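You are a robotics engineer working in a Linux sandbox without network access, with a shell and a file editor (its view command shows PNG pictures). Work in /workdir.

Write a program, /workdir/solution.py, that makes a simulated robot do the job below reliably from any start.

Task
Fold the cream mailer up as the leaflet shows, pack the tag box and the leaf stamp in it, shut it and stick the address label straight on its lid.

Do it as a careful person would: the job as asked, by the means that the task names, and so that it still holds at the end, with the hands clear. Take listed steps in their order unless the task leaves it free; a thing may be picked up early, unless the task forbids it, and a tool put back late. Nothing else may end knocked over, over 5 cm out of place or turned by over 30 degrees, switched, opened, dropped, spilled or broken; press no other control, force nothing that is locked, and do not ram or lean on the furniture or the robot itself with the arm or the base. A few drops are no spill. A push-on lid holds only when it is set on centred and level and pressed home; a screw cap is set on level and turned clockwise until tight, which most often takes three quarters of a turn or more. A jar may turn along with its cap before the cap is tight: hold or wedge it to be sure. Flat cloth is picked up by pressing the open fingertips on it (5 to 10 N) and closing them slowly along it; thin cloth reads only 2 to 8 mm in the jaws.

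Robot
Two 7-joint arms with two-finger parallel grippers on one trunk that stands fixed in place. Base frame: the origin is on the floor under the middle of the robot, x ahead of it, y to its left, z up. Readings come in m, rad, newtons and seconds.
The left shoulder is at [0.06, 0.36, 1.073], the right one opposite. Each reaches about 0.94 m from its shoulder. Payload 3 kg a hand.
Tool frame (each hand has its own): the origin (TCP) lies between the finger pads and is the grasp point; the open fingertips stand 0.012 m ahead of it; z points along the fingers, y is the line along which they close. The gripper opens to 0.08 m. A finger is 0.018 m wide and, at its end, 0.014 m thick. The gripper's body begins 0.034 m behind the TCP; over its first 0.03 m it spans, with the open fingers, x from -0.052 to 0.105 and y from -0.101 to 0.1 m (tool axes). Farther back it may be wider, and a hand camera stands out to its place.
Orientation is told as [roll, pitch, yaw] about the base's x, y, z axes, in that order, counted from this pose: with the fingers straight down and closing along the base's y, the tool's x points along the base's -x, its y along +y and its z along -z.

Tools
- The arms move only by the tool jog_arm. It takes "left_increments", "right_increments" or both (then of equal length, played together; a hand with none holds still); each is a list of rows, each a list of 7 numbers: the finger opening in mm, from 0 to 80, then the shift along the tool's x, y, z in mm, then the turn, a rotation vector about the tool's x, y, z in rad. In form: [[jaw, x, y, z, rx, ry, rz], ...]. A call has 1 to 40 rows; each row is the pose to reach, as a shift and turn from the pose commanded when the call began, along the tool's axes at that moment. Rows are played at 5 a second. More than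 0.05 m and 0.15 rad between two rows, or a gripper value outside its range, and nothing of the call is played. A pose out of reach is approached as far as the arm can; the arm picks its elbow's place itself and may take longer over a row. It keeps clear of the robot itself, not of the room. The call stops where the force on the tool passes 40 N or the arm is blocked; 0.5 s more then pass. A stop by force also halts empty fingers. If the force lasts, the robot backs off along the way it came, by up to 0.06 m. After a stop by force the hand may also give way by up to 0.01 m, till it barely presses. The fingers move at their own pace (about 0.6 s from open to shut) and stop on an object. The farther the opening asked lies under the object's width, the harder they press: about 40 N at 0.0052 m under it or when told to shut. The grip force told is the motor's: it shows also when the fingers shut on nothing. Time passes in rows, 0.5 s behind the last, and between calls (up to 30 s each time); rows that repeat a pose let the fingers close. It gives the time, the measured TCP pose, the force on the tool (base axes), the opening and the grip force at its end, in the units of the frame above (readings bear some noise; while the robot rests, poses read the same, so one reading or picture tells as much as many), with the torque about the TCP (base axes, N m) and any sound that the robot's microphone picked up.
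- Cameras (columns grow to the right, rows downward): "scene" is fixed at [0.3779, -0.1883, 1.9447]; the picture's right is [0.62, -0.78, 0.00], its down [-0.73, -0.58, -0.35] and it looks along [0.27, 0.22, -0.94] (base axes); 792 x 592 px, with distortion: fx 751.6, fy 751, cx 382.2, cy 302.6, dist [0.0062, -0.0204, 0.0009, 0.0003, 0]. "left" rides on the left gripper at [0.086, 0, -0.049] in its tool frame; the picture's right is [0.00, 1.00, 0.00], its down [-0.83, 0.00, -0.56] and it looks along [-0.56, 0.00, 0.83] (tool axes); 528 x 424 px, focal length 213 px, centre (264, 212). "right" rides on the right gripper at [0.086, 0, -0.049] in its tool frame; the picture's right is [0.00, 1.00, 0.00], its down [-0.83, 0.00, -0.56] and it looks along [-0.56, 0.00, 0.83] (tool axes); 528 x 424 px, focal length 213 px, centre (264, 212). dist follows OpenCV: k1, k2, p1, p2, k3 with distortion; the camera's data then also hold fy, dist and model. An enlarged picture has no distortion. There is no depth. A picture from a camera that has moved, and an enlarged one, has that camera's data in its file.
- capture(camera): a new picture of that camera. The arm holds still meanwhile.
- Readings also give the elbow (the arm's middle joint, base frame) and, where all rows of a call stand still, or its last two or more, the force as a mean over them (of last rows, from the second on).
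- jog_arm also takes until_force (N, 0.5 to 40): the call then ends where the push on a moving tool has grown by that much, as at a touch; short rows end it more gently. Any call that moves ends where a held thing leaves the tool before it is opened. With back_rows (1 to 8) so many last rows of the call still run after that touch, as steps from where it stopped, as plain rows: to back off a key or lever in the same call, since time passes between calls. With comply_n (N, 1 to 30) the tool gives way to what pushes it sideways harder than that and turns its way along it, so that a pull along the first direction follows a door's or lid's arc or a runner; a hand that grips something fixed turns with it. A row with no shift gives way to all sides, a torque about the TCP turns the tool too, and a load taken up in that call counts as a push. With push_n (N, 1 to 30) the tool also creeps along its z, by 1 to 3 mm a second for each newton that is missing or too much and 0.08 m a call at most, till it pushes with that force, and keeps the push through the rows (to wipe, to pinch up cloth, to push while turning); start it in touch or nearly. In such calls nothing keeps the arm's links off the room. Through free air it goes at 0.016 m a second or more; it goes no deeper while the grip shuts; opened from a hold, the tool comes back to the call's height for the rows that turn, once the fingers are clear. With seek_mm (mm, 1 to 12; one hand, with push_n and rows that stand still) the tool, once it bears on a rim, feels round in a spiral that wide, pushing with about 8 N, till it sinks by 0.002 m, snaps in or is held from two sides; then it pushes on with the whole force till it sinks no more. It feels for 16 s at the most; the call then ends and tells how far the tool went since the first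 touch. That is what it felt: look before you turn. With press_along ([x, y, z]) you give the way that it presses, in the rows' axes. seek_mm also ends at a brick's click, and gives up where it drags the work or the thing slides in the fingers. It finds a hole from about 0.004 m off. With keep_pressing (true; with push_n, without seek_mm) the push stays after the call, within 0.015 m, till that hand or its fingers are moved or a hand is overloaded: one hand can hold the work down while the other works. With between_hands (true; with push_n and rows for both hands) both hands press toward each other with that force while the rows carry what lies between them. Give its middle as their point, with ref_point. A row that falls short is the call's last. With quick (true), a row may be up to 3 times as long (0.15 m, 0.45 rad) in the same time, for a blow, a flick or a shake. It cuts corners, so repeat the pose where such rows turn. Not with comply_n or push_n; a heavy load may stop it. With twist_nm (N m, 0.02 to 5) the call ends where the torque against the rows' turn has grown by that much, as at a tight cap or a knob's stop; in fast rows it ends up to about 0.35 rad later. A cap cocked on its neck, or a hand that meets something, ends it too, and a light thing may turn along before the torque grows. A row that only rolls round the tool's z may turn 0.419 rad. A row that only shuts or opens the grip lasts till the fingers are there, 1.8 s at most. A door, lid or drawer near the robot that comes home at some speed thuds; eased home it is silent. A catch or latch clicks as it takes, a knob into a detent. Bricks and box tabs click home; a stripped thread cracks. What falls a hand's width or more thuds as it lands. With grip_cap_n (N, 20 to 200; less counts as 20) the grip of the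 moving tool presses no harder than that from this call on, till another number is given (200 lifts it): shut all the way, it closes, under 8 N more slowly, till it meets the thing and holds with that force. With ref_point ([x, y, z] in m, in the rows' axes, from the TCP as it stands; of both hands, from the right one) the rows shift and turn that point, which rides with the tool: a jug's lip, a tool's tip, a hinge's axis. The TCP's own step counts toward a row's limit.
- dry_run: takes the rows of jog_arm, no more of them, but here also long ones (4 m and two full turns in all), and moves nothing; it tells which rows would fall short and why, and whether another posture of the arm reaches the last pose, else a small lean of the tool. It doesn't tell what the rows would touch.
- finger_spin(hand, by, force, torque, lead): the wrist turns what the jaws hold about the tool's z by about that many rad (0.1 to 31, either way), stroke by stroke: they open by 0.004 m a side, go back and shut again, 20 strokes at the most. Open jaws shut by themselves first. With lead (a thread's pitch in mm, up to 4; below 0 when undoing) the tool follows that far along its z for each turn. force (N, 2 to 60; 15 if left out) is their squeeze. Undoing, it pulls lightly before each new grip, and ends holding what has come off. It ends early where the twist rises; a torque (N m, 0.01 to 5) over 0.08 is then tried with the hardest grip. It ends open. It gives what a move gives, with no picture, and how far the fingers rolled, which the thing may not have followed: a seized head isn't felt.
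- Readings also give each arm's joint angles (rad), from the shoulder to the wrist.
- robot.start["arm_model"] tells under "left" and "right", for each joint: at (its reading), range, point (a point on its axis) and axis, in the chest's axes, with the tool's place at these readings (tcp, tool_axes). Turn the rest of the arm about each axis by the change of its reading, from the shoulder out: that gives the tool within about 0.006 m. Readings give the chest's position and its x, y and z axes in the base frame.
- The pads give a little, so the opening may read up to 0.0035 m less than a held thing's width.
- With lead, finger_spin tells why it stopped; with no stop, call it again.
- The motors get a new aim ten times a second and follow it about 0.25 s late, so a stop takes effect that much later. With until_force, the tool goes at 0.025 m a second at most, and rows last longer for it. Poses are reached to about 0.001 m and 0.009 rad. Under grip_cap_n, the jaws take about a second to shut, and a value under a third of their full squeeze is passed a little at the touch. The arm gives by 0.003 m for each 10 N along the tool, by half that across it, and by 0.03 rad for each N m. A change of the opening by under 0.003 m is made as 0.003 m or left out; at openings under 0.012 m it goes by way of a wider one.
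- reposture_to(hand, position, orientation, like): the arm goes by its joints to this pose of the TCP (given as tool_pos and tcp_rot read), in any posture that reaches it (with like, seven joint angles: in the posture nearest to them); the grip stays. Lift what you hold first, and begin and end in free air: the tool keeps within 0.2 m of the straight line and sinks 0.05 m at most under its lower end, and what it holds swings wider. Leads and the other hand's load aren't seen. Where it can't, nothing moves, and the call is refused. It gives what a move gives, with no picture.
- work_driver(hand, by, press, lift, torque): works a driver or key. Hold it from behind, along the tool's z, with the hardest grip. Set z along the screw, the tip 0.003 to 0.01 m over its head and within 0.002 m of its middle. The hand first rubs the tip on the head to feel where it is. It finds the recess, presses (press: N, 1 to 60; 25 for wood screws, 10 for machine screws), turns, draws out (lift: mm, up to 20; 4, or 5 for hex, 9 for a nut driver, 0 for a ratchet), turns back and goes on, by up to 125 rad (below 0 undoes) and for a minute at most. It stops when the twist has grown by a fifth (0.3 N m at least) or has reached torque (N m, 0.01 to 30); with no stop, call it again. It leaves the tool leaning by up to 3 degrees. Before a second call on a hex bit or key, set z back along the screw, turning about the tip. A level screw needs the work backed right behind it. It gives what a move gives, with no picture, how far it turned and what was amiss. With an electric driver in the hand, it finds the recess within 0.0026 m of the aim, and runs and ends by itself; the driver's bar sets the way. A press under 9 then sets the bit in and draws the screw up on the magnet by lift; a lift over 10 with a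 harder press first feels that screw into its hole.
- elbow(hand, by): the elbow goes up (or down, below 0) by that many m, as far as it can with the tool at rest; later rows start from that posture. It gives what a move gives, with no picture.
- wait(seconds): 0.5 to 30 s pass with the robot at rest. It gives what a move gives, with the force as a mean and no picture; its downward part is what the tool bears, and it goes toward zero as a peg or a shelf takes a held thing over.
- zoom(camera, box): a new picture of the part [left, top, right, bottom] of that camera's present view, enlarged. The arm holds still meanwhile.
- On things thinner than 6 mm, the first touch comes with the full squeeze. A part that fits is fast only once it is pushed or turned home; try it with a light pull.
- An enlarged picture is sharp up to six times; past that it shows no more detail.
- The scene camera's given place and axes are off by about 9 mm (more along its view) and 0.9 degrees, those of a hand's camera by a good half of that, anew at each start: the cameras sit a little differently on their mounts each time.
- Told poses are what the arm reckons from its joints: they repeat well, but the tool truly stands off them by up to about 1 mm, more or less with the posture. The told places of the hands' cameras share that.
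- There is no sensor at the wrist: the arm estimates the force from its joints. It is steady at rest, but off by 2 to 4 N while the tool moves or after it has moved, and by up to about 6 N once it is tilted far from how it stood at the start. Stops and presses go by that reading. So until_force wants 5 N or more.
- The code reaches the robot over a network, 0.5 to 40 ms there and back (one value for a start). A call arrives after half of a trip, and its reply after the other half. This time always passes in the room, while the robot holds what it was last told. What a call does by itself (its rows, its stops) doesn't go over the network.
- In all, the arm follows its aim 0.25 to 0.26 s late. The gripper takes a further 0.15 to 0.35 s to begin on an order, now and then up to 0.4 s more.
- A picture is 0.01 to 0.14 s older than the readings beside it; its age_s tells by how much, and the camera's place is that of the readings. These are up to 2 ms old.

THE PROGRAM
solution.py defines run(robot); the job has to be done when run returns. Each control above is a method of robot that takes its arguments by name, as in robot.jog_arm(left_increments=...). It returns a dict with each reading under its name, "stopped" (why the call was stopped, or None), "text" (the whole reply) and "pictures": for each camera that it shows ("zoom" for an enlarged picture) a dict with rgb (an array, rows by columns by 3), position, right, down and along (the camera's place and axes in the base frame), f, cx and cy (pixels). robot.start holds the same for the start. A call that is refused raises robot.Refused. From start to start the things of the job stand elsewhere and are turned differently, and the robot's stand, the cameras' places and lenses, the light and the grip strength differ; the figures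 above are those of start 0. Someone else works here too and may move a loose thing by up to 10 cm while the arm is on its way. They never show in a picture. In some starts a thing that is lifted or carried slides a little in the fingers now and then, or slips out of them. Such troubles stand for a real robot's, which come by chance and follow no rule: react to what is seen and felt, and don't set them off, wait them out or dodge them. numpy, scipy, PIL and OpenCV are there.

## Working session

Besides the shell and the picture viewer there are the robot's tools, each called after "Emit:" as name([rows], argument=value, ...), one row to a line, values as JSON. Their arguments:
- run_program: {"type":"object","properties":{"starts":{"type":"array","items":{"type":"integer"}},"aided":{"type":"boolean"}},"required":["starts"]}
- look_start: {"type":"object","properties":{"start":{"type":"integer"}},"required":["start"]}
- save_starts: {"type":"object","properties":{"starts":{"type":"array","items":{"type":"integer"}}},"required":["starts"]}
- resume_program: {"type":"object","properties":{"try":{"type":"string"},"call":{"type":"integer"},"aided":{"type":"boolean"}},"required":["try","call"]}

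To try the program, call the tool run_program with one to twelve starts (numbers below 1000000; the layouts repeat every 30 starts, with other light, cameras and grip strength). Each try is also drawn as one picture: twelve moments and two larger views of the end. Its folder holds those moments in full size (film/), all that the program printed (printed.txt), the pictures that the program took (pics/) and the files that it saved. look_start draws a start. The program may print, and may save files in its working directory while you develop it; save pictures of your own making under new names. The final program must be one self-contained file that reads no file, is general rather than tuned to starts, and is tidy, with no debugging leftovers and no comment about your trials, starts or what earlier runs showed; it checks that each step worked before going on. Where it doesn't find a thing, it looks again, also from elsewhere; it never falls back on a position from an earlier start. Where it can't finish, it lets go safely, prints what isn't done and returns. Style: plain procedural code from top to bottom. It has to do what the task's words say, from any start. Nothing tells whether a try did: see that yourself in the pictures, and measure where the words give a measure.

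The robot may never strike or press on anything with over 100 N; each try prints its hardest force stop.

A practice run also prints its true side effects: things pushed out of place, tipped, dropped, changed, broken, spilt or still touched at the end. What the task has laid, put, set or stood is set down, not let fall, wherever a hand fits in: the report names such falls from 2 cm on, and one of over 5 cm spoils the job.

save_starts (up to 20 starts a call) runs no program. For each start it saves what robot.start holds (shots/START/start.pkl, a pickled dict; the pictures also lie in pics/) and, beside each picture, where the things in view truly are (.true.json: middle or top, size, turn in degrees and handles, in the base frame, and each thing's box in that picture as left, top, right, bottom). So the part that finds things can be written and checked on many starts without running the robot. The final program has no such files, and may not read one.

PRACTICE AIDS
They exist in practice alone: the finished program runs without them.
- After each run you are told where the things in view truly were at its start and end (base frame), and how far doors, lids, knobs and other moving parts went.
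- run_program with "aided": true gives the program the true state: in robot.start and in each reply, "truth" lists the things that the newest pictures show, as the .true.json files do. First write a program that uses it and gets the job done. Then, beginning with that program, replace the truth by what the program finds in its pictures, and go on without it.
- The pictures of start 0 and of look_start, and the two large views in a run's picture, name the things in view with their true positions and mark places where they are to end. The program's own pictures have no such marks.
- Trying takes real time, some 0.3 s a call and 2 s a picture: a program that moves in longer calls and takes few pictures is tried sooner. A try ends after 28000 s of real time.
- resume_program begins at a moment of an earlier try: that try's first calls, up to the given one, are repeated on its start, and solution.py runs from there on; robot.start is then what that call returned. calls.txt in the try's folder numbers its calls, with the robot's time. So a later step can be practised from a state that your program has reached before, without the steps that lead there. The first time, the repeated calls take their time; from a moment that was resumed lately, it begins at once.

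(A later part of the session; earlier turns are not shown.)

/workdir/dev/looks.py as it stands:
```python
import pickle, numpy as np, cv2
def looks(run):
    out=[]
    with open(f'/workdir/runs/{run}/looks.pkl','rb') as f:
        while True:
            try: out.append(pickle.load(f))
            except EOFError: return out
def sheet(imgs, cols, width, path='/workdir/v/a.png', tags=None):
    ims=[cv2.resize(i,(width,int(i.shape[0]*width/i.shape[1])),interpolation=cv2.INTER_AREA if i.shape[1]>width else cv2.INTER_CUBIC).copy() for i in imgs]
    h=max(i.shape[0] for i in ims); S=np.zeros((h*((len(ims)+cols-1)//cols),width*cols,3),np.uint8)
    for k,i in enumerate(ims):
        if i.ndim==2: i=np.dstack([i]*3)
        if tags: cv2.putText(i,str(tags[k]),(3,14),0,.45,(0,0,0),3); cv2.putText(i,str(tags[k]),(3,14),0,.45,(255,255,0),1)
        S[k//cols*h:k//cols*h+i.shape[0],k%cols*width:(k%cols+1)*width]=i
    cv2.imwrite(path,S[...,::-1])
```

```bash
cd /workdir && cat dev/see.py; cat dev/aided.py dev/debug.py
```

```text
# ---------------------------------------------------------------- finding edges in pictures
# Edges are (points, directions, signs); the sign is 1 where the left side is the brighter, -1 the darker, else 0.

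def as_view(s, picture):
    """A picture's camera, its colours, and the slopes of its brightness and hue at three degrees of blur."""
    axes = np.column_stack([picture[name] for name in ('right', 'down', 'along')])
    colour = np.log(picture['rgb'].astype(np.float32) + 12)
    shades = np.dstack([colour.mean(2), 1.5 * (colour[..., 2] - colour[..., 0])])
    slopes = {}
    for blur in (0.8, 1.6, 3.0):
        smooth = cv2.GaussianBlur(shades, (0, 0), blur)
        slopes[blur] = 2.5 * (blur + 0.3) * np.dstack(np.gradient(smooth, axis=(1, 0)))
    view = dict(hand=s, colour=colour, slopes=slopes, told=(1000 * np.array(picture['position']), axes))
    view.update(f=picture['f'], centre=vec(picture['cx'], picture['cy']))
    view['last row'] = picture['cy'] + picture['f'] * (-0.12 if s == -1 and state['load'] else 0.25)
    return mounted(view, state['mount'][s])


def take_view(s):
    return as_view(s, state['robot'].capture(camera=HAND[s])['pictures'][HAND[s]])


def mounted(view, mount):
    """The view with its camera shifted (mm) and turned (degrees) from the told place, in its own axes."""
    position, axes = view['told']
    return dict(view, eye=position + axes @ mount[:3], axes=axes @ Rotation.from_rotvec(np.radians(mount[3:])).as_matrix())


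def project(view, points):
    seen = (points - view['eye']) @ view['axes']
    return view['centre'] + view['f'] * seen[..., :2] / np.maximum(seen[..., 2:], 1.0)


def in_picture(view, pixels):
    """Pixels inside the picture and above the rows that the hand's own fingers, or its load, fill."""
    return (pixels.min(-1) > 3) & (pixels[..., 0] < view['colour'].shape[1] - 4) & (pixels[..., 1] < view['last row'])


def sample(image, pixels):
    pixels = pixels.astype(np.float32)
    return cv2.remap(image, pixels[..., 0], pixels[..., 1], cv2.INTER_LINEAR)


def edge_pixels(view, points, tangents):
    """Where edges show in a picture, and their outward normals there."""
    pixels = project(view, points)
    step = project(view, points + tangents) - pixels
    return pixels, step[..., ::-1] * vec(-1, 1) / (np.linalg.norm(step, axis=-1, keepdims=True) + 1e-9)


def contrast(view, pixels, normals, signs, blur):
    """How strongly the picture changes across an edge, less what it changes along it."""
    slopes = sample(view['slopes'][blur], pixels)
    across = -slopes[..., :2] * normals[..., :1] - slopes[..., 2:] * normals[..., 1:]
    along = slopes[..., :2] * normals[..., 1:] - slopes[..., 2:] * normals[..., :1]
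    strength = np.where(signs == 0, np.hypot(across[..., 0], across[..., 1]), signs * (across[..., 0] + 0.7 * across[..., 1]))
    return np.maximum(strength - np.hypot(along[..., 0], along[..., 1]), 0.0)


def support(view, points, tangents, signs, blur):
    """For each edge point, about 0.6 on a clear edge, -0.3 on a plain surface and 0 out of sight."""
    pixels, normals = edge_pixels(view, points, tangents)
    strength = contrast(view, pixels, normals, signs, blur)
    return in_picture(view, pixels) * (strength / (strength + 0.12) - 0.3)


def best_place(sights, pivot, reach, step, swing, blur):
    """Try shifts over the table and turns about a pivot; return those with which the edges fit their views best."""
    offsets = [np.arange(-r, r + step / 2, step) for r in np.broadcast_to(reach, 2)]
    shifts = np.stack(np.meshgrid(*offsets, [0.0]), -1).reshape(-1, 1, 3)
    best = -np.inf, None, None
    for angle in np.linspace(-swing, swing, 2 * int(swing / (0.6 * step)) + 1):
        spin = turn(W, angle)
        scores = sum(support(view, (points - pivot) @ spin.T + pivot + shifts, tangents @ spin.T, signs, blur).sum(1)
                     for view, (points, tangents, signs) in sights)
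        if scores.max() > best[0]:
            best = scores.max(), shifts[scores.argmax(), 0], angle
    return best[1:]


def refine(sights_for, spread, reaches=(4.0, 3.0, 2.0, 2.0, 1.5)):
    """Find the values with which the model's edges lie on the pictures' edges; also return the share that do.

    sights_for(values) gives (view, edges) pairs, and `spread` tells how far from zero each value is expected.
    """
    spread, values = np.asarray(spread, float), np.zeros(len(spread))
    for reach in reaches:
        nudged = [sights_for(values + 0.02 * row) for row in np.diag(spread)]
        offsets, slopes, gaps, weights = np.arange(-reach, reach + 0.1, 0.25), [], [], []
        for k, (view, (points, tangents, signs)) in enumerate(sights_for(values)):
            pixels, normals = edge_pixels(view, points, tangents)
            seen = in_picture(view, pixels)
            strength = contrast(view, pixels + offsets[:, None, None] * normals, normals, signs, 0.8)
            peak = (strength * np.exp(-(offsets[:, None] / (2 * reach)) ** 2)).argmax(0)
            clear = (peak > 0) & (peak < len(offsets) - 1) & (strength.max(0) > 0.06)
            steps = np.array([project(other[k][0], other[k][1][0]) - pixels for other in nudged])
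            slopes.append((steps * normals).sum(2).T[seen] / 0.02)
            gaps.append(offsets[peak][seen])
            weights.append((clear * strength.max(0) / (strength.max(0) + 0.12))[seen])
        slopes, gaps, weights = np.vstack(slopes), np.hstack(gaps), np.hstack(weights)
        change = np.zeros(len(spread))
        for _ in range(6):
            trust = 0.3 * weights / (1 + ((gaps - slopes @ change) / (0.35 * reach)) ** 2)
            change = np.linalg.solve(slopes.T * trust @ slopes + np.eye(len(spread)), slopes.T @ (trust * gaps) - values / spread)
        values = values + change * spread
    return values, ((weights > 0) & (np.abs(gaps) < 1.3)).sum() / max(len(gaps), 20)


# ---------------------------------------------------------------- finding the mailer

def mailer_sight(view, origin, frame, angles, shows=None):
    edges = mailer_edges(view['eye'], origin, frame, angles)
    if shows is None:
        shows = edges_in_sight(view['eye'], edges[0], origin, frame, angles)
    return view, [part[shows] for part in edges]


def shown_edges(view):
    pose = state['origin'], state['frame'], state['angles']
    return edges_in_sight(view['eye'], mailer_edges(view['eye'], *pose)[0], *pose)


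def shift_mailer(shift, angle):
    state.update(origin=state['origin'] + shift, frame=turn(W, angle) @ state['frame'])


def search_mailer(views, reach, step, swing, blur, without=()):
    """Search the table around the present estimate, leaving out the flaps whose angle is in doubt."""
    known = ~np.isin(EDGES[2], [number for number, name in enumerate(PANELS) if name in without or PANELS[name][0] in without])
    known &= np.arange(len(known)) % max(1, round(step / 1.5)) == 0
    sights = [mailer_sight(view, state['origin'], state['frame'], state['angles'], shown_edges(view) & known) for view in views]
    shift_mailer(*best_place(sights, state['origin'], reach, step, swing, blur))


def search_angle(view, name, low, high):
    def score(angle):
        points, tangents, signs = mailer_sight(view, state['origin'], state['frame'], {**state['angles'], name: angle})[1]
        return support(view, points[None], tangents, signs, 0.8).sum()

    state['angles'][name] = float(max(range(low, high + 1), key=score))


def refine_mailer(views, calibrate=False, **options):
    """Fit the mailer's place and bent creases to one hand's views, and if asked its camera's mount; return the share that fits."""
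    s = views[0]['hand']
    bent = [name for name, angle in state['angles'].items() if angle and name not in state['locked']]
    shows = [shown_edges(mounted(view, state['mount'][s])) for view in views]

    def unpacked(values):
        angles = state['angles'] | {name: state['angles'][name] + change for name, change in zip(bent, values[3:])}
        mount = state['mount'][s] + (values[-6:] if calibrate else 0.0)
        return mount, state['origin'] + vec(*values[:2], 0), turn(W, values[2]) @ state['frame'], angles

    def sights(values):
        mount, *pose = unpacked(values)
        return [mailer_sight(mounted(view, mount), *pose, shown) for view, shown in zip(views, shows)]

    values, share = refine(sights, [4, 4, 2] + [2] * len(bent) + [6, 6, 9, 0.6, 0.6, 0.6] * calibrate, **options)
    state['mount'][s], state['origin'], state['frame'], state['angles'] = unpacked(values)
    return share


def estimate():
    return dict(origin=state['origin'], frame=state['frame'], angles=dict(state['angles']), mount=dict(state['mount']))


def fit_mailer(view, searches, names=(), low=0, high=115):
    """Fit the mailer and the named flaps after each of several searches, keep the best fit and return how good it is."""
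    before, fits = estimate(), []
    for search in searches:
        state.update(before)
        state.update(estimate())
        search_mailer([view], *search, without=names)
        for name in names:
            search_angle(view, name, low, high)
        search_mailer([view], 7.5, 1.5, 4, 1.6)
        share = max(refine_mailer([view], calibrate=not state['calibrated']) for _ in range(2))
        fits.append((share, estimate()))
        if share > 0.85:
            break
    share, best = max(fits, key=lambda fit: fit[0] - min(0.08, 0.006 * np.linalg.norm(fit[1]['origin'] - before['origin'])))
    state.update(best)
    return share


def look(s, *names, **limits):
    """Update the mailer's place from a hand's picture, and the angles of the named flaps; return the first of these."""
    state['view'], before = take_view(s), estimate()
    share = fit_mailer(state['view'], [(15, 1.5, 6, 1.6), (3, 1.5, 1, 1.6), (110, 6, 30, 3.0)], names, **limits)
    moved = np.linalg.norm(state['origin'] - before['origin'])
    if share < 0.62:
        state.update(before)
    if share < 0.62 or moved > 25:
        raise Trouble('the mailer is not where it was')
    return state['angles'][names[0]] if names else None


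def find_mailer(view, reach=120, swing=45):
    """Search widely for the mailer in a picture from high up; while it lies flat, the camera's mount is fitted too."""
    before = estimate()
    if fit_mailer(view, [(reach, 6, swing, 3.0), (15, 1.5, 6, 1.6)]) > 0.77:
        return True
    state.update(before)
    return False


# ---------------------------------------------------------------- finding the other things
# Each thing: the size of its pale top, its width and height, and a test of its colour (logs of red, green, blue).
THINGS = {
    'tag box': ((83.5, 41.5), 48, 17, lambda r, g, b: (g - b > 0.45) & (g - r > 0.1) | (g - b > 0.85) & (r - g < 0.35)),
    'leaf stamp': ((45, 45), 45, 18, lambda r, g, b: r - g > 0.7),
    'label': ((66, 84), 66, 75, lambda r, g, b: (np.abs(r - b) < 0.2) & (g > np.median(g) + 0.35)),
}
BOARD_SIZE, BOARD_TOP = (320, 200), TABLE + 9


def fit_rectangle(view, size, centre, turned, sign, reach, swing, plane=np.eye(3)):
    """Find a rectangle near a guess; return its centre, its turn within its plane and how well it fits."""
    corners, tangents = along_outline(rectangle(*size), max(size) / 30)

    def sights(values):
        spin = plane @ turn(W, turned + values[3])
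        return [(view, (centre + values[:3] + corners @ spin.T, tangents @ spin.T, np.full(len(corners), sign)))]

    step, blur = (2.5, 1.6) if reach < 60 else (5, 3.0)
    shift, angle = best_place(sights(np.zeros(4)), centre, reach, step, swing, blur)
    centre, turned = centre + shift, turned + angle
    values, share = refine(sights, [5, 5, 4, 3])
    return centre + values[:3], turned + values[3], share


def colour_patch(view, name, middle, extent):
    """The middle of the largest patch of a thing's colour within a level rectangle, or None."""
    cells = np.stack(np.meshgrid(*(np.arange(-e, e, 1.5) for e in extent), [0.0]), -1)[:, :, 0] + middle
    pixels = project(view, cells)
    mask = THINGS[name][3](*np.moveaxis(sample(view['colour'], pixels), -1, 0)) & in_picture(view, pixels)
    _, patches = cv2.connectedComponents(cv2.dilate(mask.astype(np.uint8), np.ones((7, 7), np.uint8)))
    sizes = np.bincount(patches[mask], minlength=1)
    if sizes.max() < 50:
        return None
    found = cells[mask & (patches == sizes.argmax())]
    return (found.min(0) + found.max(0)) / 2


def view_down_on(point, height):
    """A picture from the right hand's camera, held over a point, or short of it where the arm is stretched."""
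    ahead, lean = (np.interp(point[0], (620, 760), span) for span in ((76, 20), (10, -5)))
    goal = point + vec(ahead, 0, height - 60), hand_axes(-U, U, lean), 80.0
    travel({-1: goal}, 255)
    move(-1, goal)
    return take_view(-1)


def find_thing(name, make_room=None):
    """Look for a thing on the board, then beside it; return the middle of its top, its heading and the picture.

    make_room(place) is called before the hand comes down for the closer look.
    """
    size, _, height, _ = THINGS[name]
    board, mailer = (vec(*state[key][:2], BOARD_TOP + height) for key in ('board', 'origin'))
    for number, spot in enumerate((board - 50 * U, board + 50 * U, mailer - vec(15, 200, 0), board - vec(30, 100, 0))):
        extent = (150, 90) if name == 'label' and number < 2 else (200, min(180, mailer[1] - 97 - spot[1]))
        guess = colour_patch(view_down_on(spot, 300 - height), name, spot, extent)
        if guess is None:
            continue
        if make_room:
            make_room(guess)
        view = view_down_on(guess - 15 * U, 200 - height)
        top, turned, share = fit_rectangle(view, size, guess, 0.0, 1, 42, 45 if size[0] == size[1] else 90)
        if share > 0.66:
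            level = BOARD_TOP if top[2] - height > BOARD_TOP - 6 else TABLE
            return vec(*top[:2], level + height), turned, view
    raise Trouble(f'the {name} is not to be seen')


def find_table_edge(views):
    """The x of the table's near edge, between the robot and the blank."""
    points = np.array([(state['origin'][0] - 190, y, TABLE) for y in range(-300, 600, 8)])
    edges = points, np.tile(-V, (len(points), 1)), np.ones(len(points))
    shift, _ = best_place([(view, edges) for view in views], points.mean(0), (110, 0), 2, 2, 1.6)
    return points[0, 0] + shift[0]


# ---------------------------------------------------------------- shadow checks of the vision (development only)
import pickle, sys
TRUE_NAME = {'front': 'front wall', 'back': 'back wall', 'lid': 'lid', 'tuck': 'tuck flap'}
for _s in HAND:
    for _k, _n in (('front ear', 'front ear'), ('back ear', 'back ear'), ('outer', 'outer wall'), ('top', 'wall top'), ('inner', 'inner wall'), ('wing', 'lid wing')):
        TRUE_NAME[_k, _s] = HAND[_s] + ' ' + _n
def true_angles():
    return {k: state['true']['cream mailer ' + n]['now'] for k, n in TRUE_NAME.items() if 'cream mailer ' + n in state['true']}
def take_view(s):
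    r = state['robot'].capture(camera=HAND[s]); state['true'] = state.get('true', {})
    if state['aided']:
        snap(None); read_truth(r.get('truth', []))
    f = sys._getframe(1); kind = f.f_code.co_name; names = f.f_locals.get('names', ())
    if kind == 'view_down_on': names = (f.f_back.f_locals['name'],)
    belief = {k: (dict(state[k]) if isinstance(state[k], dict) else state[k]) for k in ('origin', 'frame', 'angles', 'mount')}
    o, fr = state.get('true pose', (state['origin'], state['frame']))
    with open('looks.pkl', 'ab') as out:
        pickle.dump(dict(s=s, kind=kind, names=names, picture=r['pictures'][HAND[s]], hands={k: measured(k) for k in HAND}, belief=belief, origin=o, frame=fr, angles=true_angles(), true=dict(state['true']), limits=f.f_locals.get('limits'), t=state['reading']['time_s']), out)
    state['count'] = state.get('count', -1) + 1
    return as_view(s, r['pictures'][HAND[s]])
def pose_error():
    o, fr = state['true pose']; d = fr.T @ (state['origin'] - o); R = fr.T @ state['frame']
    return vec(d[0], d[1], np.degrees(np.arctan2(R[1, 0], R[0, 0])))
_refine = refine
def refine(*a, **k):
    r = _refine(*a, **k); state['share'] = r[1]; return r
_fit = fit_mailer
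def fit_mailer(*a, **k):
    state['share'] = _fit(*a, **k); return state['share']
_look = look
def look(s, *names, **k):
    before = state['origin']
    try: _look(s, *names, **k); bad = None
    except Trouble as e: bad = e
    text = f"look#{state['count']} {HAND[s][0]} share {state['share']:.2f} " + ' '.join(f"{n}={state['angles'][n]:.0f}" for n in names)
    if state['aided']:
        t = true_angles(); e = pose_error(); moved = np.linalg.norm(state['true pose'][0] - before) > 16
        wrong = [n for n in names if n in t and abs(t[n] - state['angles'][n]) > 7]
        text += f" err{e} " + ' '.join(f"true {t[n]:.0f}" for n in names if n in t) + (' MOVED' if moved else '')
        if not moved and (bad or wrong or np.abs(e).max() > 4.5):
            text += ' VISION FAIL'
    log(text)
    if bad: raise bad
    return state['angles'][names[0]] if names else None
_find_mailer = find_mailer
def find_mailer(*a):
    ok = _find_mailer(*a); log(f"find#{state['count']}", ok, f"share {state['share']:.2f}", state['origin'][:2], f'{heading():.1f}', pose_error() if state['aided'] else '', state.get('place')); return ok
_calibrate = calibrate_cameras
def calibrate_cameras():
    try: _calibrate()
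    finally: log('mounts', state['mount'], f"share {state['share']:.2f}", pose_error() if state['aided'] else '')
_find_thing = find_thing
def find_thing(name, *a):
    top, turned, view = _find_thing(name, *a); x = state['true'].get({'label': 'address label'}.get(name, name))
    log(f"thing#{state['count']}", name, top, f"{turned:.1f} share {state['share']:.2f}", *((top - 1000 * vec(*x['centre']), x['yaw']) if x else ())); return top, turned, view
_pause = pause
def pause(seconds):
    n = len(state['heard']); _pause(seconds)
    if state['heard'][n:]: log('  ', state['heard'][n:])
    if seconds >= 2 and state['aided']: snap('hold')
_begin = begin
def begin(robot):
    if 'arm_model' not in robot.start: robot.start = dict(robot.wait(seconds=0.5), arm_model=ARM_MODEL, **{'chest position': [0, 0, 1.073], 'chest axes': np.eye(3), 'truth': []})
    _begin(robot)
    state['arms'] = robot.start['arm_model']; state['chest'] = 1000 * np.array(robot.start['chest position']), np.array(robot.start['chest axes']).T
    r = robot.capture(camera='scene'); state['scene'] = r['pictures']['scene']; state['aided'] = 'truth' in r; state['true'] = {}
    read_truth(r.get('truth', []))
def resume(mounts, place, packing, board):
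    for s in HAND:
        if state['reading'][HAND[s] + '_grasp_force'] > 15: state['aim'][s] = (*state['aim'][s][:2], 0.0)
    for c in ('left', 'right'): read_truth(state['robot'].capture(camera=c)['truth'])
    snap('resume'); state['origin'], state['frame'] = state['true pose']; state['angles'].update({k: v if abs(v) > 1.5 else 0.0 for k, v in true_angles().items()})
    state.update({'mount': dict(zip(HAND, np.array(mounts, float))), 'calibrated': True, 'place': vec(*place, TABLE), 'packing place': vec(*packing, TABLE), 'board': vec(*board, BOARD_TOP)})


# ---------------------------------------------------------------- development only
import builtins
np.set_printoptions(precision=1, suppress=True, linewidth=200)
def log(*a):
    with open('log.txt', 'a') as f: builtins.print(*a, file=f)
HAND_BOXES = [((-14, 14), (-101, 101), (-50, -34)), ((-24, 24), (-101, 101), (-70, -50)), ((-31, 31), (-101, 101), (-100, -70)), ((-52, -30), (-16, 16), (-85, -45)), ((76, 107), (-15, 15), (-76, -44)), ((20, 80), (-8, 8), (-80, -60)), ((-45, 45), (-45, 45), (-200, -100)), ((-9, 9), (-25, 25), (-34, 12))]
_g = np.linspace(0, 1, 7); _G = np.array(np.meshgrid(_g, _g, _g)).reshape(3, -1).T
HAND_PTS = np.vstack([np.array(b)[:, 0] + _G * np.diff(np.array(b))[:, 0] for b in HAND_BOXES])
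def hand_gap(a, b):
    best = 1e9
    for p, q in ((a, b), (b, a)):
        X = (HAND_PTS @ p[1].T + p[0] - q[0]) @ q[1]
        for bx in HAND_BOXES:
            bx = np.array(bx, float); d = np.maximum(bx[:, 0] - X, X - bx[:, 1])
            best = min(best, np.where((d > 0).any(1), np.linalg.norm(np.maximum(d, 0), axis=1), d.max(1)).min())
    return best
def arm_text():
    pts = {}; out = ''
    for s in HAND:
        q = state['reading'][HAND[s] + '_joint angles']; p, A = arm_points(s, q)
        along = unit(p[4] - p[0]); outward = s * unit(np.cross(W, along)); el = p[3] - p[0]
        out += f" sw{np.degrees(np.arctan2(el @ outward, el @ (s * np.cross(along, outward)))):.0f}/{q[4]:.1f},{q[5]:.1f},{q[6]:.1f}"
        k = np.linspace(0, 1, 15)[:, None]; pts[s] = np.vstack([a + k * (b - a) for a, b in ((p[2], p[3]), (p[3], p[4]), (p[4], p[6] - 107 * A[:, 2]), (p[6] - 107 * A[:, 2], p[6]))])
    d = np.linalg.norm(pts[1][:, None] - pts[-1][None], axis=2); i, j = np.unravel_index(d.argmin(), d.shape)
    return out + f" arms{d.min():.0f}({i / 15:.1f},{j / 15:.1f})"
def trace(batch):
    r = state['reading']; state['calls'] = state.get('calls', 0) + 1
    n = len(next(iter(batch.values())))
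    gap = min(hand_gap(*[batch[s][k] if s in batch else state['aim'][s] for s in HAND]) for k in range(n - 1, -1, -3))
    out = f"  t{r['time_s']:.0f}"
    for s in batch:
        m = measured(s); e = state['frame'].T @ (m[0] - batch[s][-1][0]); ea = np.degrees(Rotation.from_matrix(m[1].T @ batch[s][-1][1]).magnitude())
        out += f" {HAND[s][0].upper()}{np.round(local(m[0])).astype(int)}" + (f" e{e}" if np.abs(e).max() > 1.2 else '') + (f" ea{ea:.1f}" if ea > 1.2 else '') + (f" F{np.round(state['frame'].T @ force(s)).astype(int)}" if np.linalg.norm(force(s)) > 4 else '') + (f" j{m[2]:.1f}" if m[2] > .3 else '')
    for s in HAND:
        if s not in batch and np.linalg.norm(force(s)) > 5: out += f" ({HAND[s][0]}F{np.round(state['frame'].T @ force(s)).astype(int)})"
    if state.get('arm_log') or 'meet' in r['text'] or 'blocked' in r['text']: out += arm_text()
    with open('arms.txt', 'a') as f: builtins.print(f"t{r['time_s']:.0f}", arm_text(), file=f)
    extra = [l for l in r['text'].split('\n') if not l.startswith(('time_s', 'left_', 'right_', 'chest', 'left joints', 'right joints', 'stops so far'))]
    log(out + (f" GAP{gap:.0f}" if gap < 15 else ''), *[x.replace(' (the readings are from after the stop); the commanded pose is now the measured one', '').replace('the force on the tool passed its limit at', 'force') for x in extra])
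SHORT = {'front wall': 'F', 'back wall': 'B', 'lid': 'lid', 'tuck flap': 'tuck', 'front ear': 'fe', 'back ear': 'be', 'outer wall': 'o', 'wall top': 't', 'inner wall': 'i', 'lid wing': 'wg'}
def read_truth(truth, adopt=False):
    t = {x['name']: x for x in truth}; state.setdefault('true', {}).update(t)
    ang = {}
    for n, x in t.items():
        if 'now' in x and n.startswith('cream mailer '):
            n = n[13:]; p = ''
            if n.startswith(('left ', 'right ')): p = n[0].upper(); n = n.split(' ', 1)[1]
            ang[p + SHORT.get(n, n)] = x['now']
    state.setdefault('true_angles', {}).update(ang)
    head = ''
    if 'cream mailer' in t:
        m = t['cream mailer']; a = m['yaw'] + 90
        for k1, k2, off in (('cream mailer left outer wall', 'cream mailer right outer wall', -90),):
            if k1 in t and k2 in t:
                d = np.array(t[k1]['pivot']) - t[k2]['pivot']; a = np.degrees(np.arctan2(d[1], d[0])) + off
        o = vec(m['centre'][0] * 1000, m['centre'][1] * 1000, 740)
        if 'origin' in state: head = f"d{local(o)[:2]} dyaw {a - np.degrees(np.arctan2(state['frame'][1, 0], state['frame'][0, 0])):.1f} z{m['centre'][2] * 1000 - 741:.0f} tilt {m['tilt']}"
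        state['true pose'] = o, turn(W, a)
        if adopt: state['origin'] = o; state['frame'] = turn(W, a)
    return head + ' ' + ' '.join(f"{k}={v:.0f}" for k, v in sorted(ang.items()) if abs(v) > 1.5)
def snap(tag, c=(20, 0, 50), size=230, adopt=False):
    if 'scene' not in state: state['scene'] = state['robot'].capture(camera='scene')['pictures']['scene']
    pic = state['scene']
    o, fr = state.get('true pose', (state['origin'], state['frame'])); d = (o + fr @ vec(*c)) / 1000 - pic['position']; z = d @ pic['along']
    x, y = pic['cx'] + pic['f'] * (d @ pic['right']) / z, pic['cy'] + pic['f'] * (d @ pic['down']) / z
    k = size / 1000 * pic['f'] / z
    r = state['robot'].zoom(camera='scene', box=[int(max(0, x - k)), int(max(0, y - k * .75)), int(min(791, x + k)), int(min(591, y + k * .75))])
    text = read_truth(r.get('truth', []), adopt)
    if tag: log('#', tag, text)
def label_snap(tag):
    snap(tag, local(measured(-1)[0]) + vec(20, 30, 0), 110); eye(-1, ''); x = state['true']['address label']; log('   label', local(1000 * vec(*x['centre'])), {k: v for k, v in x.items() if k not in ('name', 'centre', 'box')})
def eye(s, tag):
    r = state['robot'].capture(camera=HAND[s]); log('#', tag, read_truth(r.get('truth', []), False))
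ARM_MODEL = {'left': {'at': [0.4496, -0.03543, 0.09582, 2.1759, 0.00332, 1.00007, 0.54419], 'range': [[-2.86234, 2.86234], [-1.72788, 1.72788], [-2.86234, 2.86234], [0.10472, 3.03687], [-2.86234, 2.86234], [-0.57596, 3.12414], [-3.64774, 2.07694]], 'point': [[0.06, 0.36, 0.0], [0.06, 0.36, 0.0], [0.0499, 0.3649, 0.3158], [0.1204, 0.3221, 0.3187], [0.4351, 0.1317, 0.181], [0.4351, 0.1317, 0.181], [0.5105, 0.0862, 0.0741]], 'axis': [[0.0, 0.0, -1.0], [0.4346, 0.9006, 0.0], [0.0319, -0.0154, -0.9994], [0.5187, 0.8549, 0.0034], [-0.7208, 0.4352, 0.5395], [0.5172, 0.8559, 0.0005], [-0.001, 0.0, 1.0]], 'slides': [False, False, False, False, False, False, False], 'tcp': [0.5106, 0.0862, -0.0259], 'tool_axes': [[-1.0, -0.0006, -0.001], [-0.0006, 1.0, 0.0], [0.001, 0.0, -1.0]]}, 'right': {'at': [0.07365, -0.07871, 0.08378, 2.21081, 0.00698, 1.00863, 0.15237], 'range': [[-2.86234, 2.86234], [-1.72788, 1.72788], [-2.86234, 2.86234], [0.10472, 3.03687], [-2.86234, 2.86234], [-0.57596, 3.12414], [-3.64774, 2.07694]], 'point': [[0.06, -0.36, 0.0], [0.06, -0.36, 0.0], [0.0352, -0.3618, 0.315], [0.1165, -0.3489, 0.3215], [0.481, -0.292, 0.1868], [0.481, -0.292, 0.1868], [0.568, -0.2786, 0.0798]], 'axis': [[0.0, 0.0, 1.0], [-0.0736, 0.9973, 0.0], [-0.0784, -0.0058, 0.9969], [-0.1566, 0.9876, -0.0066], [0.8365, 0.1291, -0.5326], [-0.1529, 0.9882, -0.0006], [0.0006, -0.0005, -1.0]], 'slides': [False, False, False, False, False, False, False], 'tcp': [0.5681, -0.2787, -0.0202], 'tool_axes': [[-1.0, -0.0012, -0.0006], [-0.0012, 1.0, -0.0005], [0.0006, -0.0005, -1.0]]}}
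def dry(name, seq):
    cur = dict(state['aim']); rows = {s: [] for s in HAND}; gap = 1e9
    for step in seq:
        cur.update(step)
        for s in HAND: rows[s].append(as_row(s, cur[s]))
        gap = min(gap, hand_gap(cur[1], cur[-1]))
    try: t = state['robot'].dry_run(left_increments=rows[1], right_increments=rows[-1])['text']
    except Exception as e: t = str(e)
    log('DRY', name, f'gap{gap:.0f}', t[:330].replace('\n', ' | '))
```

```bash
cd /workdir && sed -n 340,392p dev/fold.py; echo ------; for s in 321 329 359 389 322 343; do echo "### $s"; grep -E "^==|find#|thing#|TROUBLE|stopped|out of reach" runs/067_start$s/log.txt | cut -c1-200 | head -70; done | head -230
```

```text
        travel({s: pose_at(vec(-75, s * 150, 0), hand_axes(s * V), 70)}, 130)
    raise Trouble('a front ear does not stay in')


def raise_back_wall():
    """Turn the back wall up by its left ear in two goes; the right hand then holds it by the lid."""
    def held(angle, lean, jaw):
        return pose_at(on_flap(vec(59, 90, MID), U, W, angle, 33, -41), hand_axes(-U, U, lean), jaw, depth=0.0)

    travel({1: pose_at(vec(-20, 150, 0), hand_axes(V), 70)}, 200)
    hold_front_wall(-1)
    rest = max(0.0, look(1, 'back', high=90))
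    travel({1: pose_at(vec(120, 90, 0), hand_axes(-U, U, 20), 34)}, 130)
    most = np.interp(state['origin'][0], (470, 580), (50, 43))
    for start, end, lean in ((rest, 58, most), (max(rest, 20), 89, most + 3)):
        jaws(1, 34)
        take_hold(1, held(start, lean, 34), 0, 'back ear')
        move(1, *[held(angle, lean + start - angle, 0) for angle in np.linspace(start, end, 13)], speed=60)
        pause(3)
    state['angles'].update(back=85, lid=5)
    let_go(-1)
    hold_lid(-1, 11)
    let_go(1, 34, 60)
    move(-1, shifted(state['aim'][-1], -2.5 * state['frame'][:, 0]), speed=15)


def seat_tabs(s):
    """Guide a rolled wall's tabs over the slots between the fingers and press it down with the palm till they click home.

    Return whether the wall was under the palm.
    """
    def astride(w, jaw):
        return pose_at(vec(-6, v, w), hand_axes(-U), jaw)

    state['heard'], v, depth = '', s * 90.5, 10.0
    for guiding in 3 * (9.4, 9.0, 9.7):
        move(s, astride(20, 15), astride(20, 15), speed=20, loose=True)
        jaws(s, guiding, loose=True)
        v = np.clip(local(measured(s)[0])[1], v - 2, v + 2)
        for jaw in (guiding, guiding + 3.2):
            jaws(s, jaw, loose=True)
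            for _ in range(5):
                stopped = move(s, astride(depth + 1, jaw), astride(depth, jaw), astride(depth, jaw), speed=8, loose=True)
                if local(measured(s)[0])[2] < 22:
                    return False
                if stopped or force(s)[2] > 31:
                    break
                depth -= min(3.0, (34.5 - force(s)[2]) / 2.8)
            depth += 2.5 * bool(stopped)
            pause(2)
        if 'click' in state['heard']:
            return True
    raise Trouble('a side wall does not lock')
------
### 321
== find the blank
find#1 True share 0.97 [586.6 196.4] 0.2 [ 1.6 -4.6  0.2] None
== slide it within reach
find#2 True share 0.98 [586.9 196.5] 0.2 [ 1.9 -4.5  0.2] [526.6 199.  740. ]
find#3 True share 0.99 [538.6 202.1] -4.3 [ 1.9 -3.8 -0. ] [526.6 199.  740. ]
find#4 True share 0.97 [520.  202.5] -2.9 [ 1.2 -3.4 -0.1] [526.6 199.  740. ]
== calibrate the cameras on it
find#8 True share 0.99 [520.  202.3] -2.8 [ 1.1 -3.6  0.2] [526.6 199.  740. ]
find#12 True share 0.96 [520.5 205. ] -2.5 [ 1.6 -0.9  0.5] [526.6 199.  740. ]
== measure its place again
find#14 True share 0.97 [520.2 205.2] -2.6 [ 1.2 -0.8  0.1] [526.6 199.  740. ]
== square it up
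  t82 L[-60  30 301] j79.5 left hand out of reach, approached as far as the arm can: row 1
find#15 True share 0.95 [520.2 205.3] -2.6 [ 1.3 -0.7  0.1] [520.2 196.9 740. ]
  t96 L[-59  30 301] j79.8 left hand out of reach, approached as far as the arm can: row 1
find#16 True share 0.99 [514.8 199.5] -2.3 [ 0.8 -0.4  0.1] [520.2 196.9 740. ]
== crease its left side
== crease its right side
  t236 R[ -20 -231   13] e[ 0.4 -4.1  0.2] stopped in row 6 (left hand): force 40 N
== stand the front wall up
== fold the right front ear in
== fold the left front ear in
== raise the back wall and lock the left side
  t446 L[ -6 182  48] e[-0.4  2.8  1.6] F[-3  7  4] j2.6 (rF[ 1 -2 21]) left hand out of reach, approached as far as the arm can: row 1
  t464 L[-6 79 55] e[-0.2  0.6  7.7] j35.1 stopped in row 7 (left hand): force 40 N
  t468 L[-5 88 38] e[ 0.6 -2.6  1. ] j15.1 stopped in row 7 (left hand): the held thing left the tool; the commanded pose is now the measured one
== lock the right side
  t523 L[-59  86 120] j42.0 left hand out of reach, approached as far as the arm can: row 1
  t527 L[-59  61  52] j2.9 left hand out of reach, approached as far as the arm can: row 1
  t562 R[ -5 -90  32] e[0.6 0.3 9.8] j12.5 stopped in row 4 (right hand): the held thing left the tool; the commanded pose is now the measured one
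== pack the tag box
thing#40 tag box [ 548.9 -169.3  766. ] -1.8 share 1.00 [ 0.9 -1.3  9. ] -2.0
== pack the leaf stamp
thing#44 leaf stamp [ 545.6 -269.2  767. ] 2.5 share 0.99 [ 0.6 -1.2  9. ] -88.0
== fold the tuck flap
== fold the left wing
== fold the right wing
== shut the lid
  t819 L[ 70   0 250] j57.1 left hand out of reach, approached as far as the arm can: row 1
== stick the label on
thing#58 label [ 677.5 -223.1  824. ] -1.8 share 0.97 [-0.5 -1.1  0. ] -92.0
== check the box
### 329
== find the blank
find#1 True share 0.98 [660.3 302.5] 29.7 [ 8.9 -1.1 -0.3] None
== slide it within reach
find#2 True share 0.99 [657.6 305.3] 29.7 [ 8.   2.6 -0.3] [584.3 250.1 740. ]
find#3 True share 1.00 [545.4 230.5] 16.4 [ 6.8  3.8 -0.1] [584.3 250.1 740. ]
find#4 True share 0.98 [623.6 243.9] 13.3 [7.5 3.2 0. ] [584.3 250.1 740. ]
find#5 True share 1.00 [566.  242.6] 7.6 [ 6.5  3.7 -0.1] [584.3 250.1 740. ]
find#6 True share 0.99 [598.1 248.2] 5.1 [ 7.5  3.5 -0.1] [584.3 250.1 740. ]
find#7 True share 0.99 [577.6 246.7] 3.1 [6.8 3.3 0.1] [584.3 250.1 740. ]
find#8 True share 0.98 [589.5 248.9] 2.4 [ 6.6  2.7 -0.1] [584.3 250.1 740. ]
== calibrate the cameras on it
find#12 True share 1.00 [589.5 248.8] 2.4 [6.6 2.6 0.4] [584.3 250.1 740. ]
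find#16 True share 0.99 [574.8 250.5] 2.8 [-8.   4.8  0.8] [584.3 250.1 740. ]
== measure its place again
find#18 True share 0.97 [581.5 245.7] 2.4 [-1.5 -0.3 -0.1] [584.3 250.1 740. ]
== square it up
find#19 True share 0.98 [581.9 245.4] 2.3 [-1.1 -0.5 -0.1] [573.5 244.7 740. ]
== crease its left side
== crease its right side
  t278 R[ -19 -232   14] e[ 1.1 -5.8  0.5] stopped in row 6 (left hand): force 40 N
== stand the front wall up
  t346 L[-31  -5  46] e[-3.2 -1.3  9.8] (rF[3 4 4]) GAP11 stopped in row 24 (right hand): force 40 N
== fold the right front ear in
== fold the left front ear in
== raise the back wall and lock the left side
  t515 L[-6 90 33] j10.3 stopped in row 1 (left hand): the held thing left the tool; the commanded pose is now the measured one
== lock the right side
  t616 R[ -4 -90  31] e[ 2.   0.9 19.3] j12.6 stopped in row 1 (right hand): the held thing left the tool; the commanded pose is now the measured one
== pack the tag box
thing#42 tag box [612.8 -76.1 766. ] -3.7 share 1.00 [-1.2  0.9  9. ] -4.0
== pack the leaf stamp
thing#46 leaf stamp [ 605.9 -175.6  767. ] 0.5 share 1.00 [-1.1  0.4  9. ] -90.0
== fold the tuck flap
== fold the left wing
== fold the right wing
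== shut the lid
== stick the label on
thing#60 label [ 739.7 -135.1  824. ] -3.7 share 1.00 [-1.3  0.9  0. ] -94.0
== check the box
### 359
== find the blank
find#1 True share 0.97 [648.8 300.2] 29.2 [-2.7  1.8 -0.8] None
== slide it within reach
find#2 True share 0.99 [649.3 296.8] 29.3 [-3.9 -1.4 -0.5] [576.8 245.6 740. ]
find#3 True share 0.99 [534.9 222.9] 17.8 [-3.6 -1.1 -0.3] [576.8 245.6 740. ]
find#4 True share 0.98 [616.1 238.2] 13.8 [-3.5 -2.  -0.5] [576.8 245.6 740. ]
find#5 True share 0.99 [555.1 237.1] 8.8 [-4.1 -1.2 -0.4] [576.8 245.6 740. ]
find#6 True share 0.98 [596.5 241.4] 7.0 [-3.7 -1.1 -0.4] [576.8 245.6 740. ]
find#7 True share 0.99 [564.6 241.6] 5.1 [-3.5 -1.1 -0.4] [576.8 245.6 740. ]
find#8 True share 0.97 [589.2 243.1] 4.2 [-2.9 -0.7 -0.4] [576.8 245.6 740. ]
find#9 True share 0.99 [570.2 243.7] 2.9 [-2.8 -0.1 -0.4] [576.8 245.6 740. ]
== calibrate the cameras on it
find#13 True share 0.99 [570.1 243.8] 3.0 [-2.9 -0.1 -0. ] [576.8 245.6 740. ]
find#17 True share 0.99 [574.6 244.7] 3.7 [1.6 0.6 0.7] [576.8 245.6 740. ]
== measure its place again
find#19 True share 0.96 [572.3 244.5] 3.2 [-0.7  0.6 -0.2] [576.8 245.6 740. ]
== square it up
find#20 True share 0.99 [572.5 244. ] 3.2 [-0.5 -0.  -0.2] [525. 250. 740.]
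find#21 True share 0.99 [524.7 250.3] -0.1 [-1.3  0.3 -0.1] [525. 250. 740.]
== crease its left side
== crease its right side
  t248 R[  84 -170  150] j69.9 right hand out of reach, approached as far as the arm can: row 1
== stand the front wall up
== fold the right front ear in
== fold the left front ear in
== raise the back wall and lock the left side
  t533 L[-6 89 40] e[ 0.  -1.9  3. ] j15.6 stopped in row 6 (left hand): the held thing left the tool; the commanded pose is now the measured one
  t540 L[-5 91 31] e[ 0.5 -0.   9. ] j9.9 stopped in row 4 (left hand): the held thing left the tool; the commanded pose is now the measured one
  t560 L[-6 92 32] e[ 0.4  0.3 15.7] j8.7 stopped in row 11 (left hand): force 43 N
== lock the right side
  t645 R[ -6 -91  34] e[-0.2 -0.1  2.3] j12.9 stopped in row 2 (right hand): the held thing left the tool; the commanded pose is now the measured one
== pack the tag box
thing#44 tag box [613.2 -77.1 766. ] -4.1 share 1.00 [-0.8 -1.1  9. ] -4.0
== pack the leaf stamp
thing#48 leaf stamp [ 606.3 -176.9  767. ] -0.2 share 1.00 [-0.7 -0.9  9. ] -90.0
== fold the tuck flap
== fold the left wing
== fold the right wing
== shut the lid
== stick the label on
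thing#62 label [ 739.6 -136.   824. ] -4.1 share 1.00 [-1.4 -1.   0. ] -94.0
== check the box
### 389
== find the blank
find#1 True share 0.97 [651.4 297.2] 29.6 [-1.9 -2.2 -0.4] None
== slide it within reach
find#2 True share 0.99 [651.7 297.2] 29.5 [-1.6 -2.3 -0.3] [575.4 239.7 740. ]
find#3 True share 0.99 [530.5 214. ] 18.4 [-1.4 -2.7 -0.4] [575.4 239.7 740. ]
find#4 True share 0.98 [614.2 233.4] 14.0 [-1.4 -2.3 -0.3] [575.4 239.7 740. ]
find#5 True share 0.99 [551.5 230. ] 9.7 [-0.9 -1.9 -0.2] [575.4 239.7 740. ]
find#6 True share 0.97 [597.9 233.7] 7.7 [-0.4 -2.2 -0.3] [575.4 239.7 740. ]
find#7 True share 0.99 [562.4 234.4] 5.4 [-0.9 -2.5 -0.4] [575.4 239.7 740. ]
  t86 L[ 48 132  89] left hand out of reach, approached as far as the arm can: row 1
find#8 True share 0.99 [587.9 236.7] 4.5 [-0.3 -2.3 -0.5] [575.4 239.7 740. ]
find#9 True share 0.98 [567.3 237.4] 3.5 [-0.9 -2.6 -0.5] [575.4 239.7 740. ]
  t110 L[ 47 133  89] left hand out of reach, approached as far as the arm can: row 1
find#10 True share 0.99 [583.4 237.3] 2.7 [-1.8 -2.6 -0.6] [575.4 239.7 740. ]
== calibrate the cameras on it
find#14 True share 0.97 [583.3 237.5] 2.7 [-1.8 -2.5 -0.3] [575.4 239.7 740. ]
find#18 True share 0.99 [586.8 238.5] 3.5 [ 1.7 -1.6  0.5] [575.4 239.7 740. ]
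== measure its place again
find#20 True share 0.96 [584.3 239. ] 3.4 [-0.7 -0.9  0. ] [575.4 239.7 740. ]
== square it up
find#21 True share 0.96 [584.7 239.2] 3.4 [-0.3 -0.8  0. ] [576.3 244.2 740. ]
find#22 True share 0.98 [571.4 242. ] 2.4 [ 0.3 -1.   0.3] [576.3 244.2 740. ]
== crease its left side
== crease its right side
  t258 R[  84 -170  150] j69.9 right hand out of reach, approached as far as the arm can: row 1
  t317 R[ -18 -231   13] e[ 1.7 -4.9  0. ] stopped in row 6 (left hand): force 40 N
== stand the front wall up
  t383 L[-30  -5  45] e[-2.2 -1.1  8.9] F[-1  0  4] GAP11 stopped in row 24 (right hand): force 40 N
== fold the right front ear in
== fold the left front ear in
== raise the back wall and lock the left side
  t550 L[-5 87 39] e[ 0.6 -3.1  2.5] j15.6 stopped in row 6 (left hand): the held thing left the tool; the commanded pose is now the measured one
== lock the right side
  t609 L[-59  61  53] j2.9 left hand out of reach, approached as far as the arm can: row 1
  t637 R[ -6 -82  46] e[0.1 8.6 8.9] j26.9 stopped in row 2 (right hand): the held thing left the tool; the commanded pose is now the measured one
  t646 R[ -3 -91  31] e[ 2.7 -1.3  8.7] j8.8 stopped in row 8 (right hand): the held thing left the tool; the commanded pose is now the measured one
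  t656 R[ -2 -89  30] e[ 3.8  1.  17.4] j13.0 stopped in row 2 (right hand): force 40 N
== pack the tag box
thing#46 tag box [612.7 -75.8 766. ] -3.8 share 1.00 [-1.3  0.2  9. ] -4.0
== pack the leaf stamp
thing#50 leaf stamp [ 606.  -175.1  767. ] 0.2 share 1.00 [-1.   0.9  9. ] -90.0
== fold the tuck flap
== fold the left wing
== fold the right wing
== shut the lid
== stick the label on
thing#64 label [ 739.3 -134.3  824. ] -4.0 share 1.00 [-1.7  0.7  0. ] -94.0
  t957 L[  0 124 160] left hand out of reach, approached as far as the arm can: row 1
== check the box
### 322
== find the blank
find#1 True share 0.96 [510.4 189.1] -13.0 [-4.4 -6.1 -0. ] None
== slide it within reach
find#2 True share 0.97 [510.5 190.6] -13.1 [-4.6 -4.6 -0.1] [510.4 193.5 740. ]
find#3 True share 0.96 [484.8 206.4] -10.9 [-5.6 -3.7 -0.1] [510.4 193.5 740. ]
find#4 True share 0.96 [535.5 198.7] -8.8 [-5.1 -3.1  0.1] [510.4 193.5 740. ]
find#5 True share 0.96 [495.4 200.5] -5.8 [-5.4 -2.1 -0.3] [510.4 193.5 740. ]
find#6 True share 0.94 [523.6 197.3] -4.7 [-5.2 -2.2 -0.1] [510.4 193.5 740. ]
find#7 True share 0.97 [501.  197.7] -3.2 [-5.9 -1.6 -0.1] [510.4 193.5 740. ]
find#8 True share 0.97 [518.4 195.2] -2.8 [-4.5 -2.  -0. ] [510.4 193.5 740. ]
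== calibrate the cameras on it
find#12 True share 0.96 [518.3 195.3] -2.9 [-4.7 -2.   0.1] [510.4 193.5 740. ]
find#16 True share 1.00 [524.6 191.5] -2.7 [ 1.9 -5.4  0.3] [510.4 193.5 740. ]
== measure its place again
find#18 True share 0.94 [521.6 197.4] -2.7 [-1.5  0.3  0.1] [510.4 193.5 740. ]
== square it up
  t134 L[-60  30 302] j80.0 left hand out of reach, approached as far as the arm can: row 1
find#19 True share 0.97 [522.1 197.4] -2.7 [-0.9  0.3  0.1] [521.6 196.9 740. ]
== crease its left side
== crease its right side
== stand the front wall up
== fold the right front ear in
== fold the left front ear in
== raise the back wall and lock the left side
  t505 L[-5 88 39] e[ 0.6 -2.   2.3] j15.4 stopped in row 6 (left hand): the held thing left the tool; the commanded pose is now the measured one
  t520 L[-4 90 30] e[ 1.7 -0.5 14. ] j12.6 stopped in row 1 (left hand): the held thing left the tool; the commanded pose is now the measured one
== lock the right side
  t564 L[-59  62  52] j2.9 left hand out of reach, approached as far as the arm can: row 1
  t595 R[ -6 -90  33] e[0.3 0.7 1.4] j12.0 stopped in row 1 (right hand): the held thing left the tool; the commanded pose is now the measured one
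== pack the tag box
thing#42 tag box [ 511.2 -172.1  766. ] -3.7 share 1.00 [ 1.2 -1.1  9. ] -4.0
== pack the leaf stamp
thing#46 leaf stamp [ 504.4 -271.8  767. ] 0.2 share 1.00 [ 0.4 -0.8  9. ] -90.0
== fold the tuck flap
== fold the left wing
== fold the right wing
== shut the lid
  t889 L[ 72   0 250] j56.0 left hand out of reach, approached as far as the arm can: row 1
== stick the label on
thing#60 label [ 638.4 -230.4  824. ] -3.7 share 0.97 [ 0.4 -0.4  0. ] -94.0
== check the box
### 343
== find the blank
find#1 True share 0.98 [559.3 347.8] -7.6 [0.2 0.9 0.4] None
== slide it within reach
find#2 True share 0.99 [561.  347.2] -7.6 [1.9 0.5 0.4] [525.  295.3 740. ]
find#3 True share 0.99 [508.4 299.6] -5.7 [ 1.4 -0.3  0.7] [525.  295.3 740. ]
find#4 True share 1.00 [539.2 299.4] -5.0 [2.2 0.6 0.3] [525.  295.3 740. ]
find#5 True share 0.98 [515.7 299.7] -3.9 [2.6 0.9 0.1] [525.  295.3 740. ]
find#6 True share 1.00 [533.9 298.7] -3.4 [1.8 1.8 0.3] [525.  295.3 740. ]
find#7 True share 1.00 [519.4 298.5] -2.8 [2.4 1.7 0.2] [525.  295.3 740. ]
== calibrate the cameras on it
find#11 True share 1.00 [517.9 298.6] -2.8 [0.8 1.6 0.2] [525.  295.3 740. ]
```

```bash
cd /workdir && cat dev/tv.py dev/reg.py; ls v/*.py; cat runs/067_start359/printed.txt | tail -20; grep -n "find#19" -B3 -A3 runs/067_start359/log.txt
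```

```text
import sys, time; sys.path.insert(0,'/workdir/dev')
from looks import *
for f in ('motion','model','model_dev','see'): exec(open(f'/workdir/dev/{f}.py').read())
np.set_printoptions(precision=1, suppress=True, linewidth=200)
state['mount']={s:np.zeros(6) for s in HAND}; state['locked']=set(); state['load']=None
def truth(l): state.update(origin=l['origin'].copy(), frame=l['frame'].copy(), angles={k:(v if abs(v)>1.5 else 0) for k,v in l['angles'].items()})
def err(l):
    d=l['frame'].T@(state['origin']-l['origin']); R=l['frame'].T@state['frame']; return vec(d[0],d[1],np.degrees(np.arctan2(R[1,0],R[0,0])))
def overlay(l,view,k=2,sights=None):
    im=cv2.resize(l['picture']['rgb'],None,fx=k,fy=k,interpolation=cv2.INTER_CUBIC)
    P,T,S=sights or mailer_sight(view,state['origin'],state['frame'],state['angles'])[1]
    px=project(view,P)
    for p,s in zip(px,S):
        if np.abs(p).max()<2000: cv2.circle(im,tuple(np.round(((p+.5)*k-.5)*8).astype(int).tolist()),8,(255,0,0) if s else (0,0,255),-1,cv2.LINE_AA,3)
    return im[:290*k]
exec(open('dev/tv.py').read())
import sys, copy, glob
state['calibrated']=True
shift=float(sys.argv[1]); runs=sys.argv[2:]
_f=fit_mailer
def fit_mailer(*a,**k):
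    state['share']=_f(*a,**k); return state['share']
rng=np.random.default_rng(0); rows=[]
for run in runs:
    L=looks(run)
    for k,l in enumerate(L):
        if l['kind']!='look' or (shift and k%3): continue
        state.update(copy.deepcopy(l['belief'])); 
        if shift:
            a=rng.uniform(0,6.3); state['origin']=state['origin']+rng.uniform(18,shift)*vec(np.cos(a),np.sin(a),0)
        take_view=lambda s: as_view(s,l['picture'])
        t0=time.time()
        try: look(l['s'],*l['names'],**{n:l[n] for n in ('low','high') if l.get(n) is not None},**(l.get('limits') or {})); bad=''
        except Trouble: bad='TROUBLE'
        e=err(l); da=[round(state['angles'][n]-l['angles'].get(n,np.nan),1) for n in l['names']]
        rows.append((state['share'],np.abs(e).max(),time.time()-t0))
        if shift and np.abs(e).max()>3.5 or not shift and (bad or state['share']<.76 or np.abs(e).max()>3.2 or any(abs(x)>4.5 for x in da)): print(run,k,l['s'],l['names'],f"{state['share']:.2f}",e,da,bad,flush=True)
r=np.array(rows); print(len(r),'share pct',np.percentile(r[:,0],[0,5,25,50]).round(2).tolist(),'err',np.percentile(r[:,1],[50,90,100]),'time',r[:,2].mean().round(2),r[:,2].max().round(2))
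v/overhang.py
v/solution_057.py
v/solution_066.py
v/vcheck.py
73-mounts {1: array([ 4.2,  1.6,  4.1, -0.2, -0.4, -0.8]), -1: array([ 0.7, -0.1, -3.1,  0.2, -0.4,  0.2])} share 0.98 [ 0.1 -0.2  0.3]
74-== measure its place again
75-  t143 L[-15 -44 409] j79.8 R[ -39 -443  410] j80.0
76:find#19 True share 0.96 [572.3 244.5] 3.2 [-0.7  0.6 -0.2] [576.8 245.6 740. ]
77-  t150 R[-155 -567  260] j80.0
78-== square it up
79-  t151 L[-60  30 302] j79.8
```

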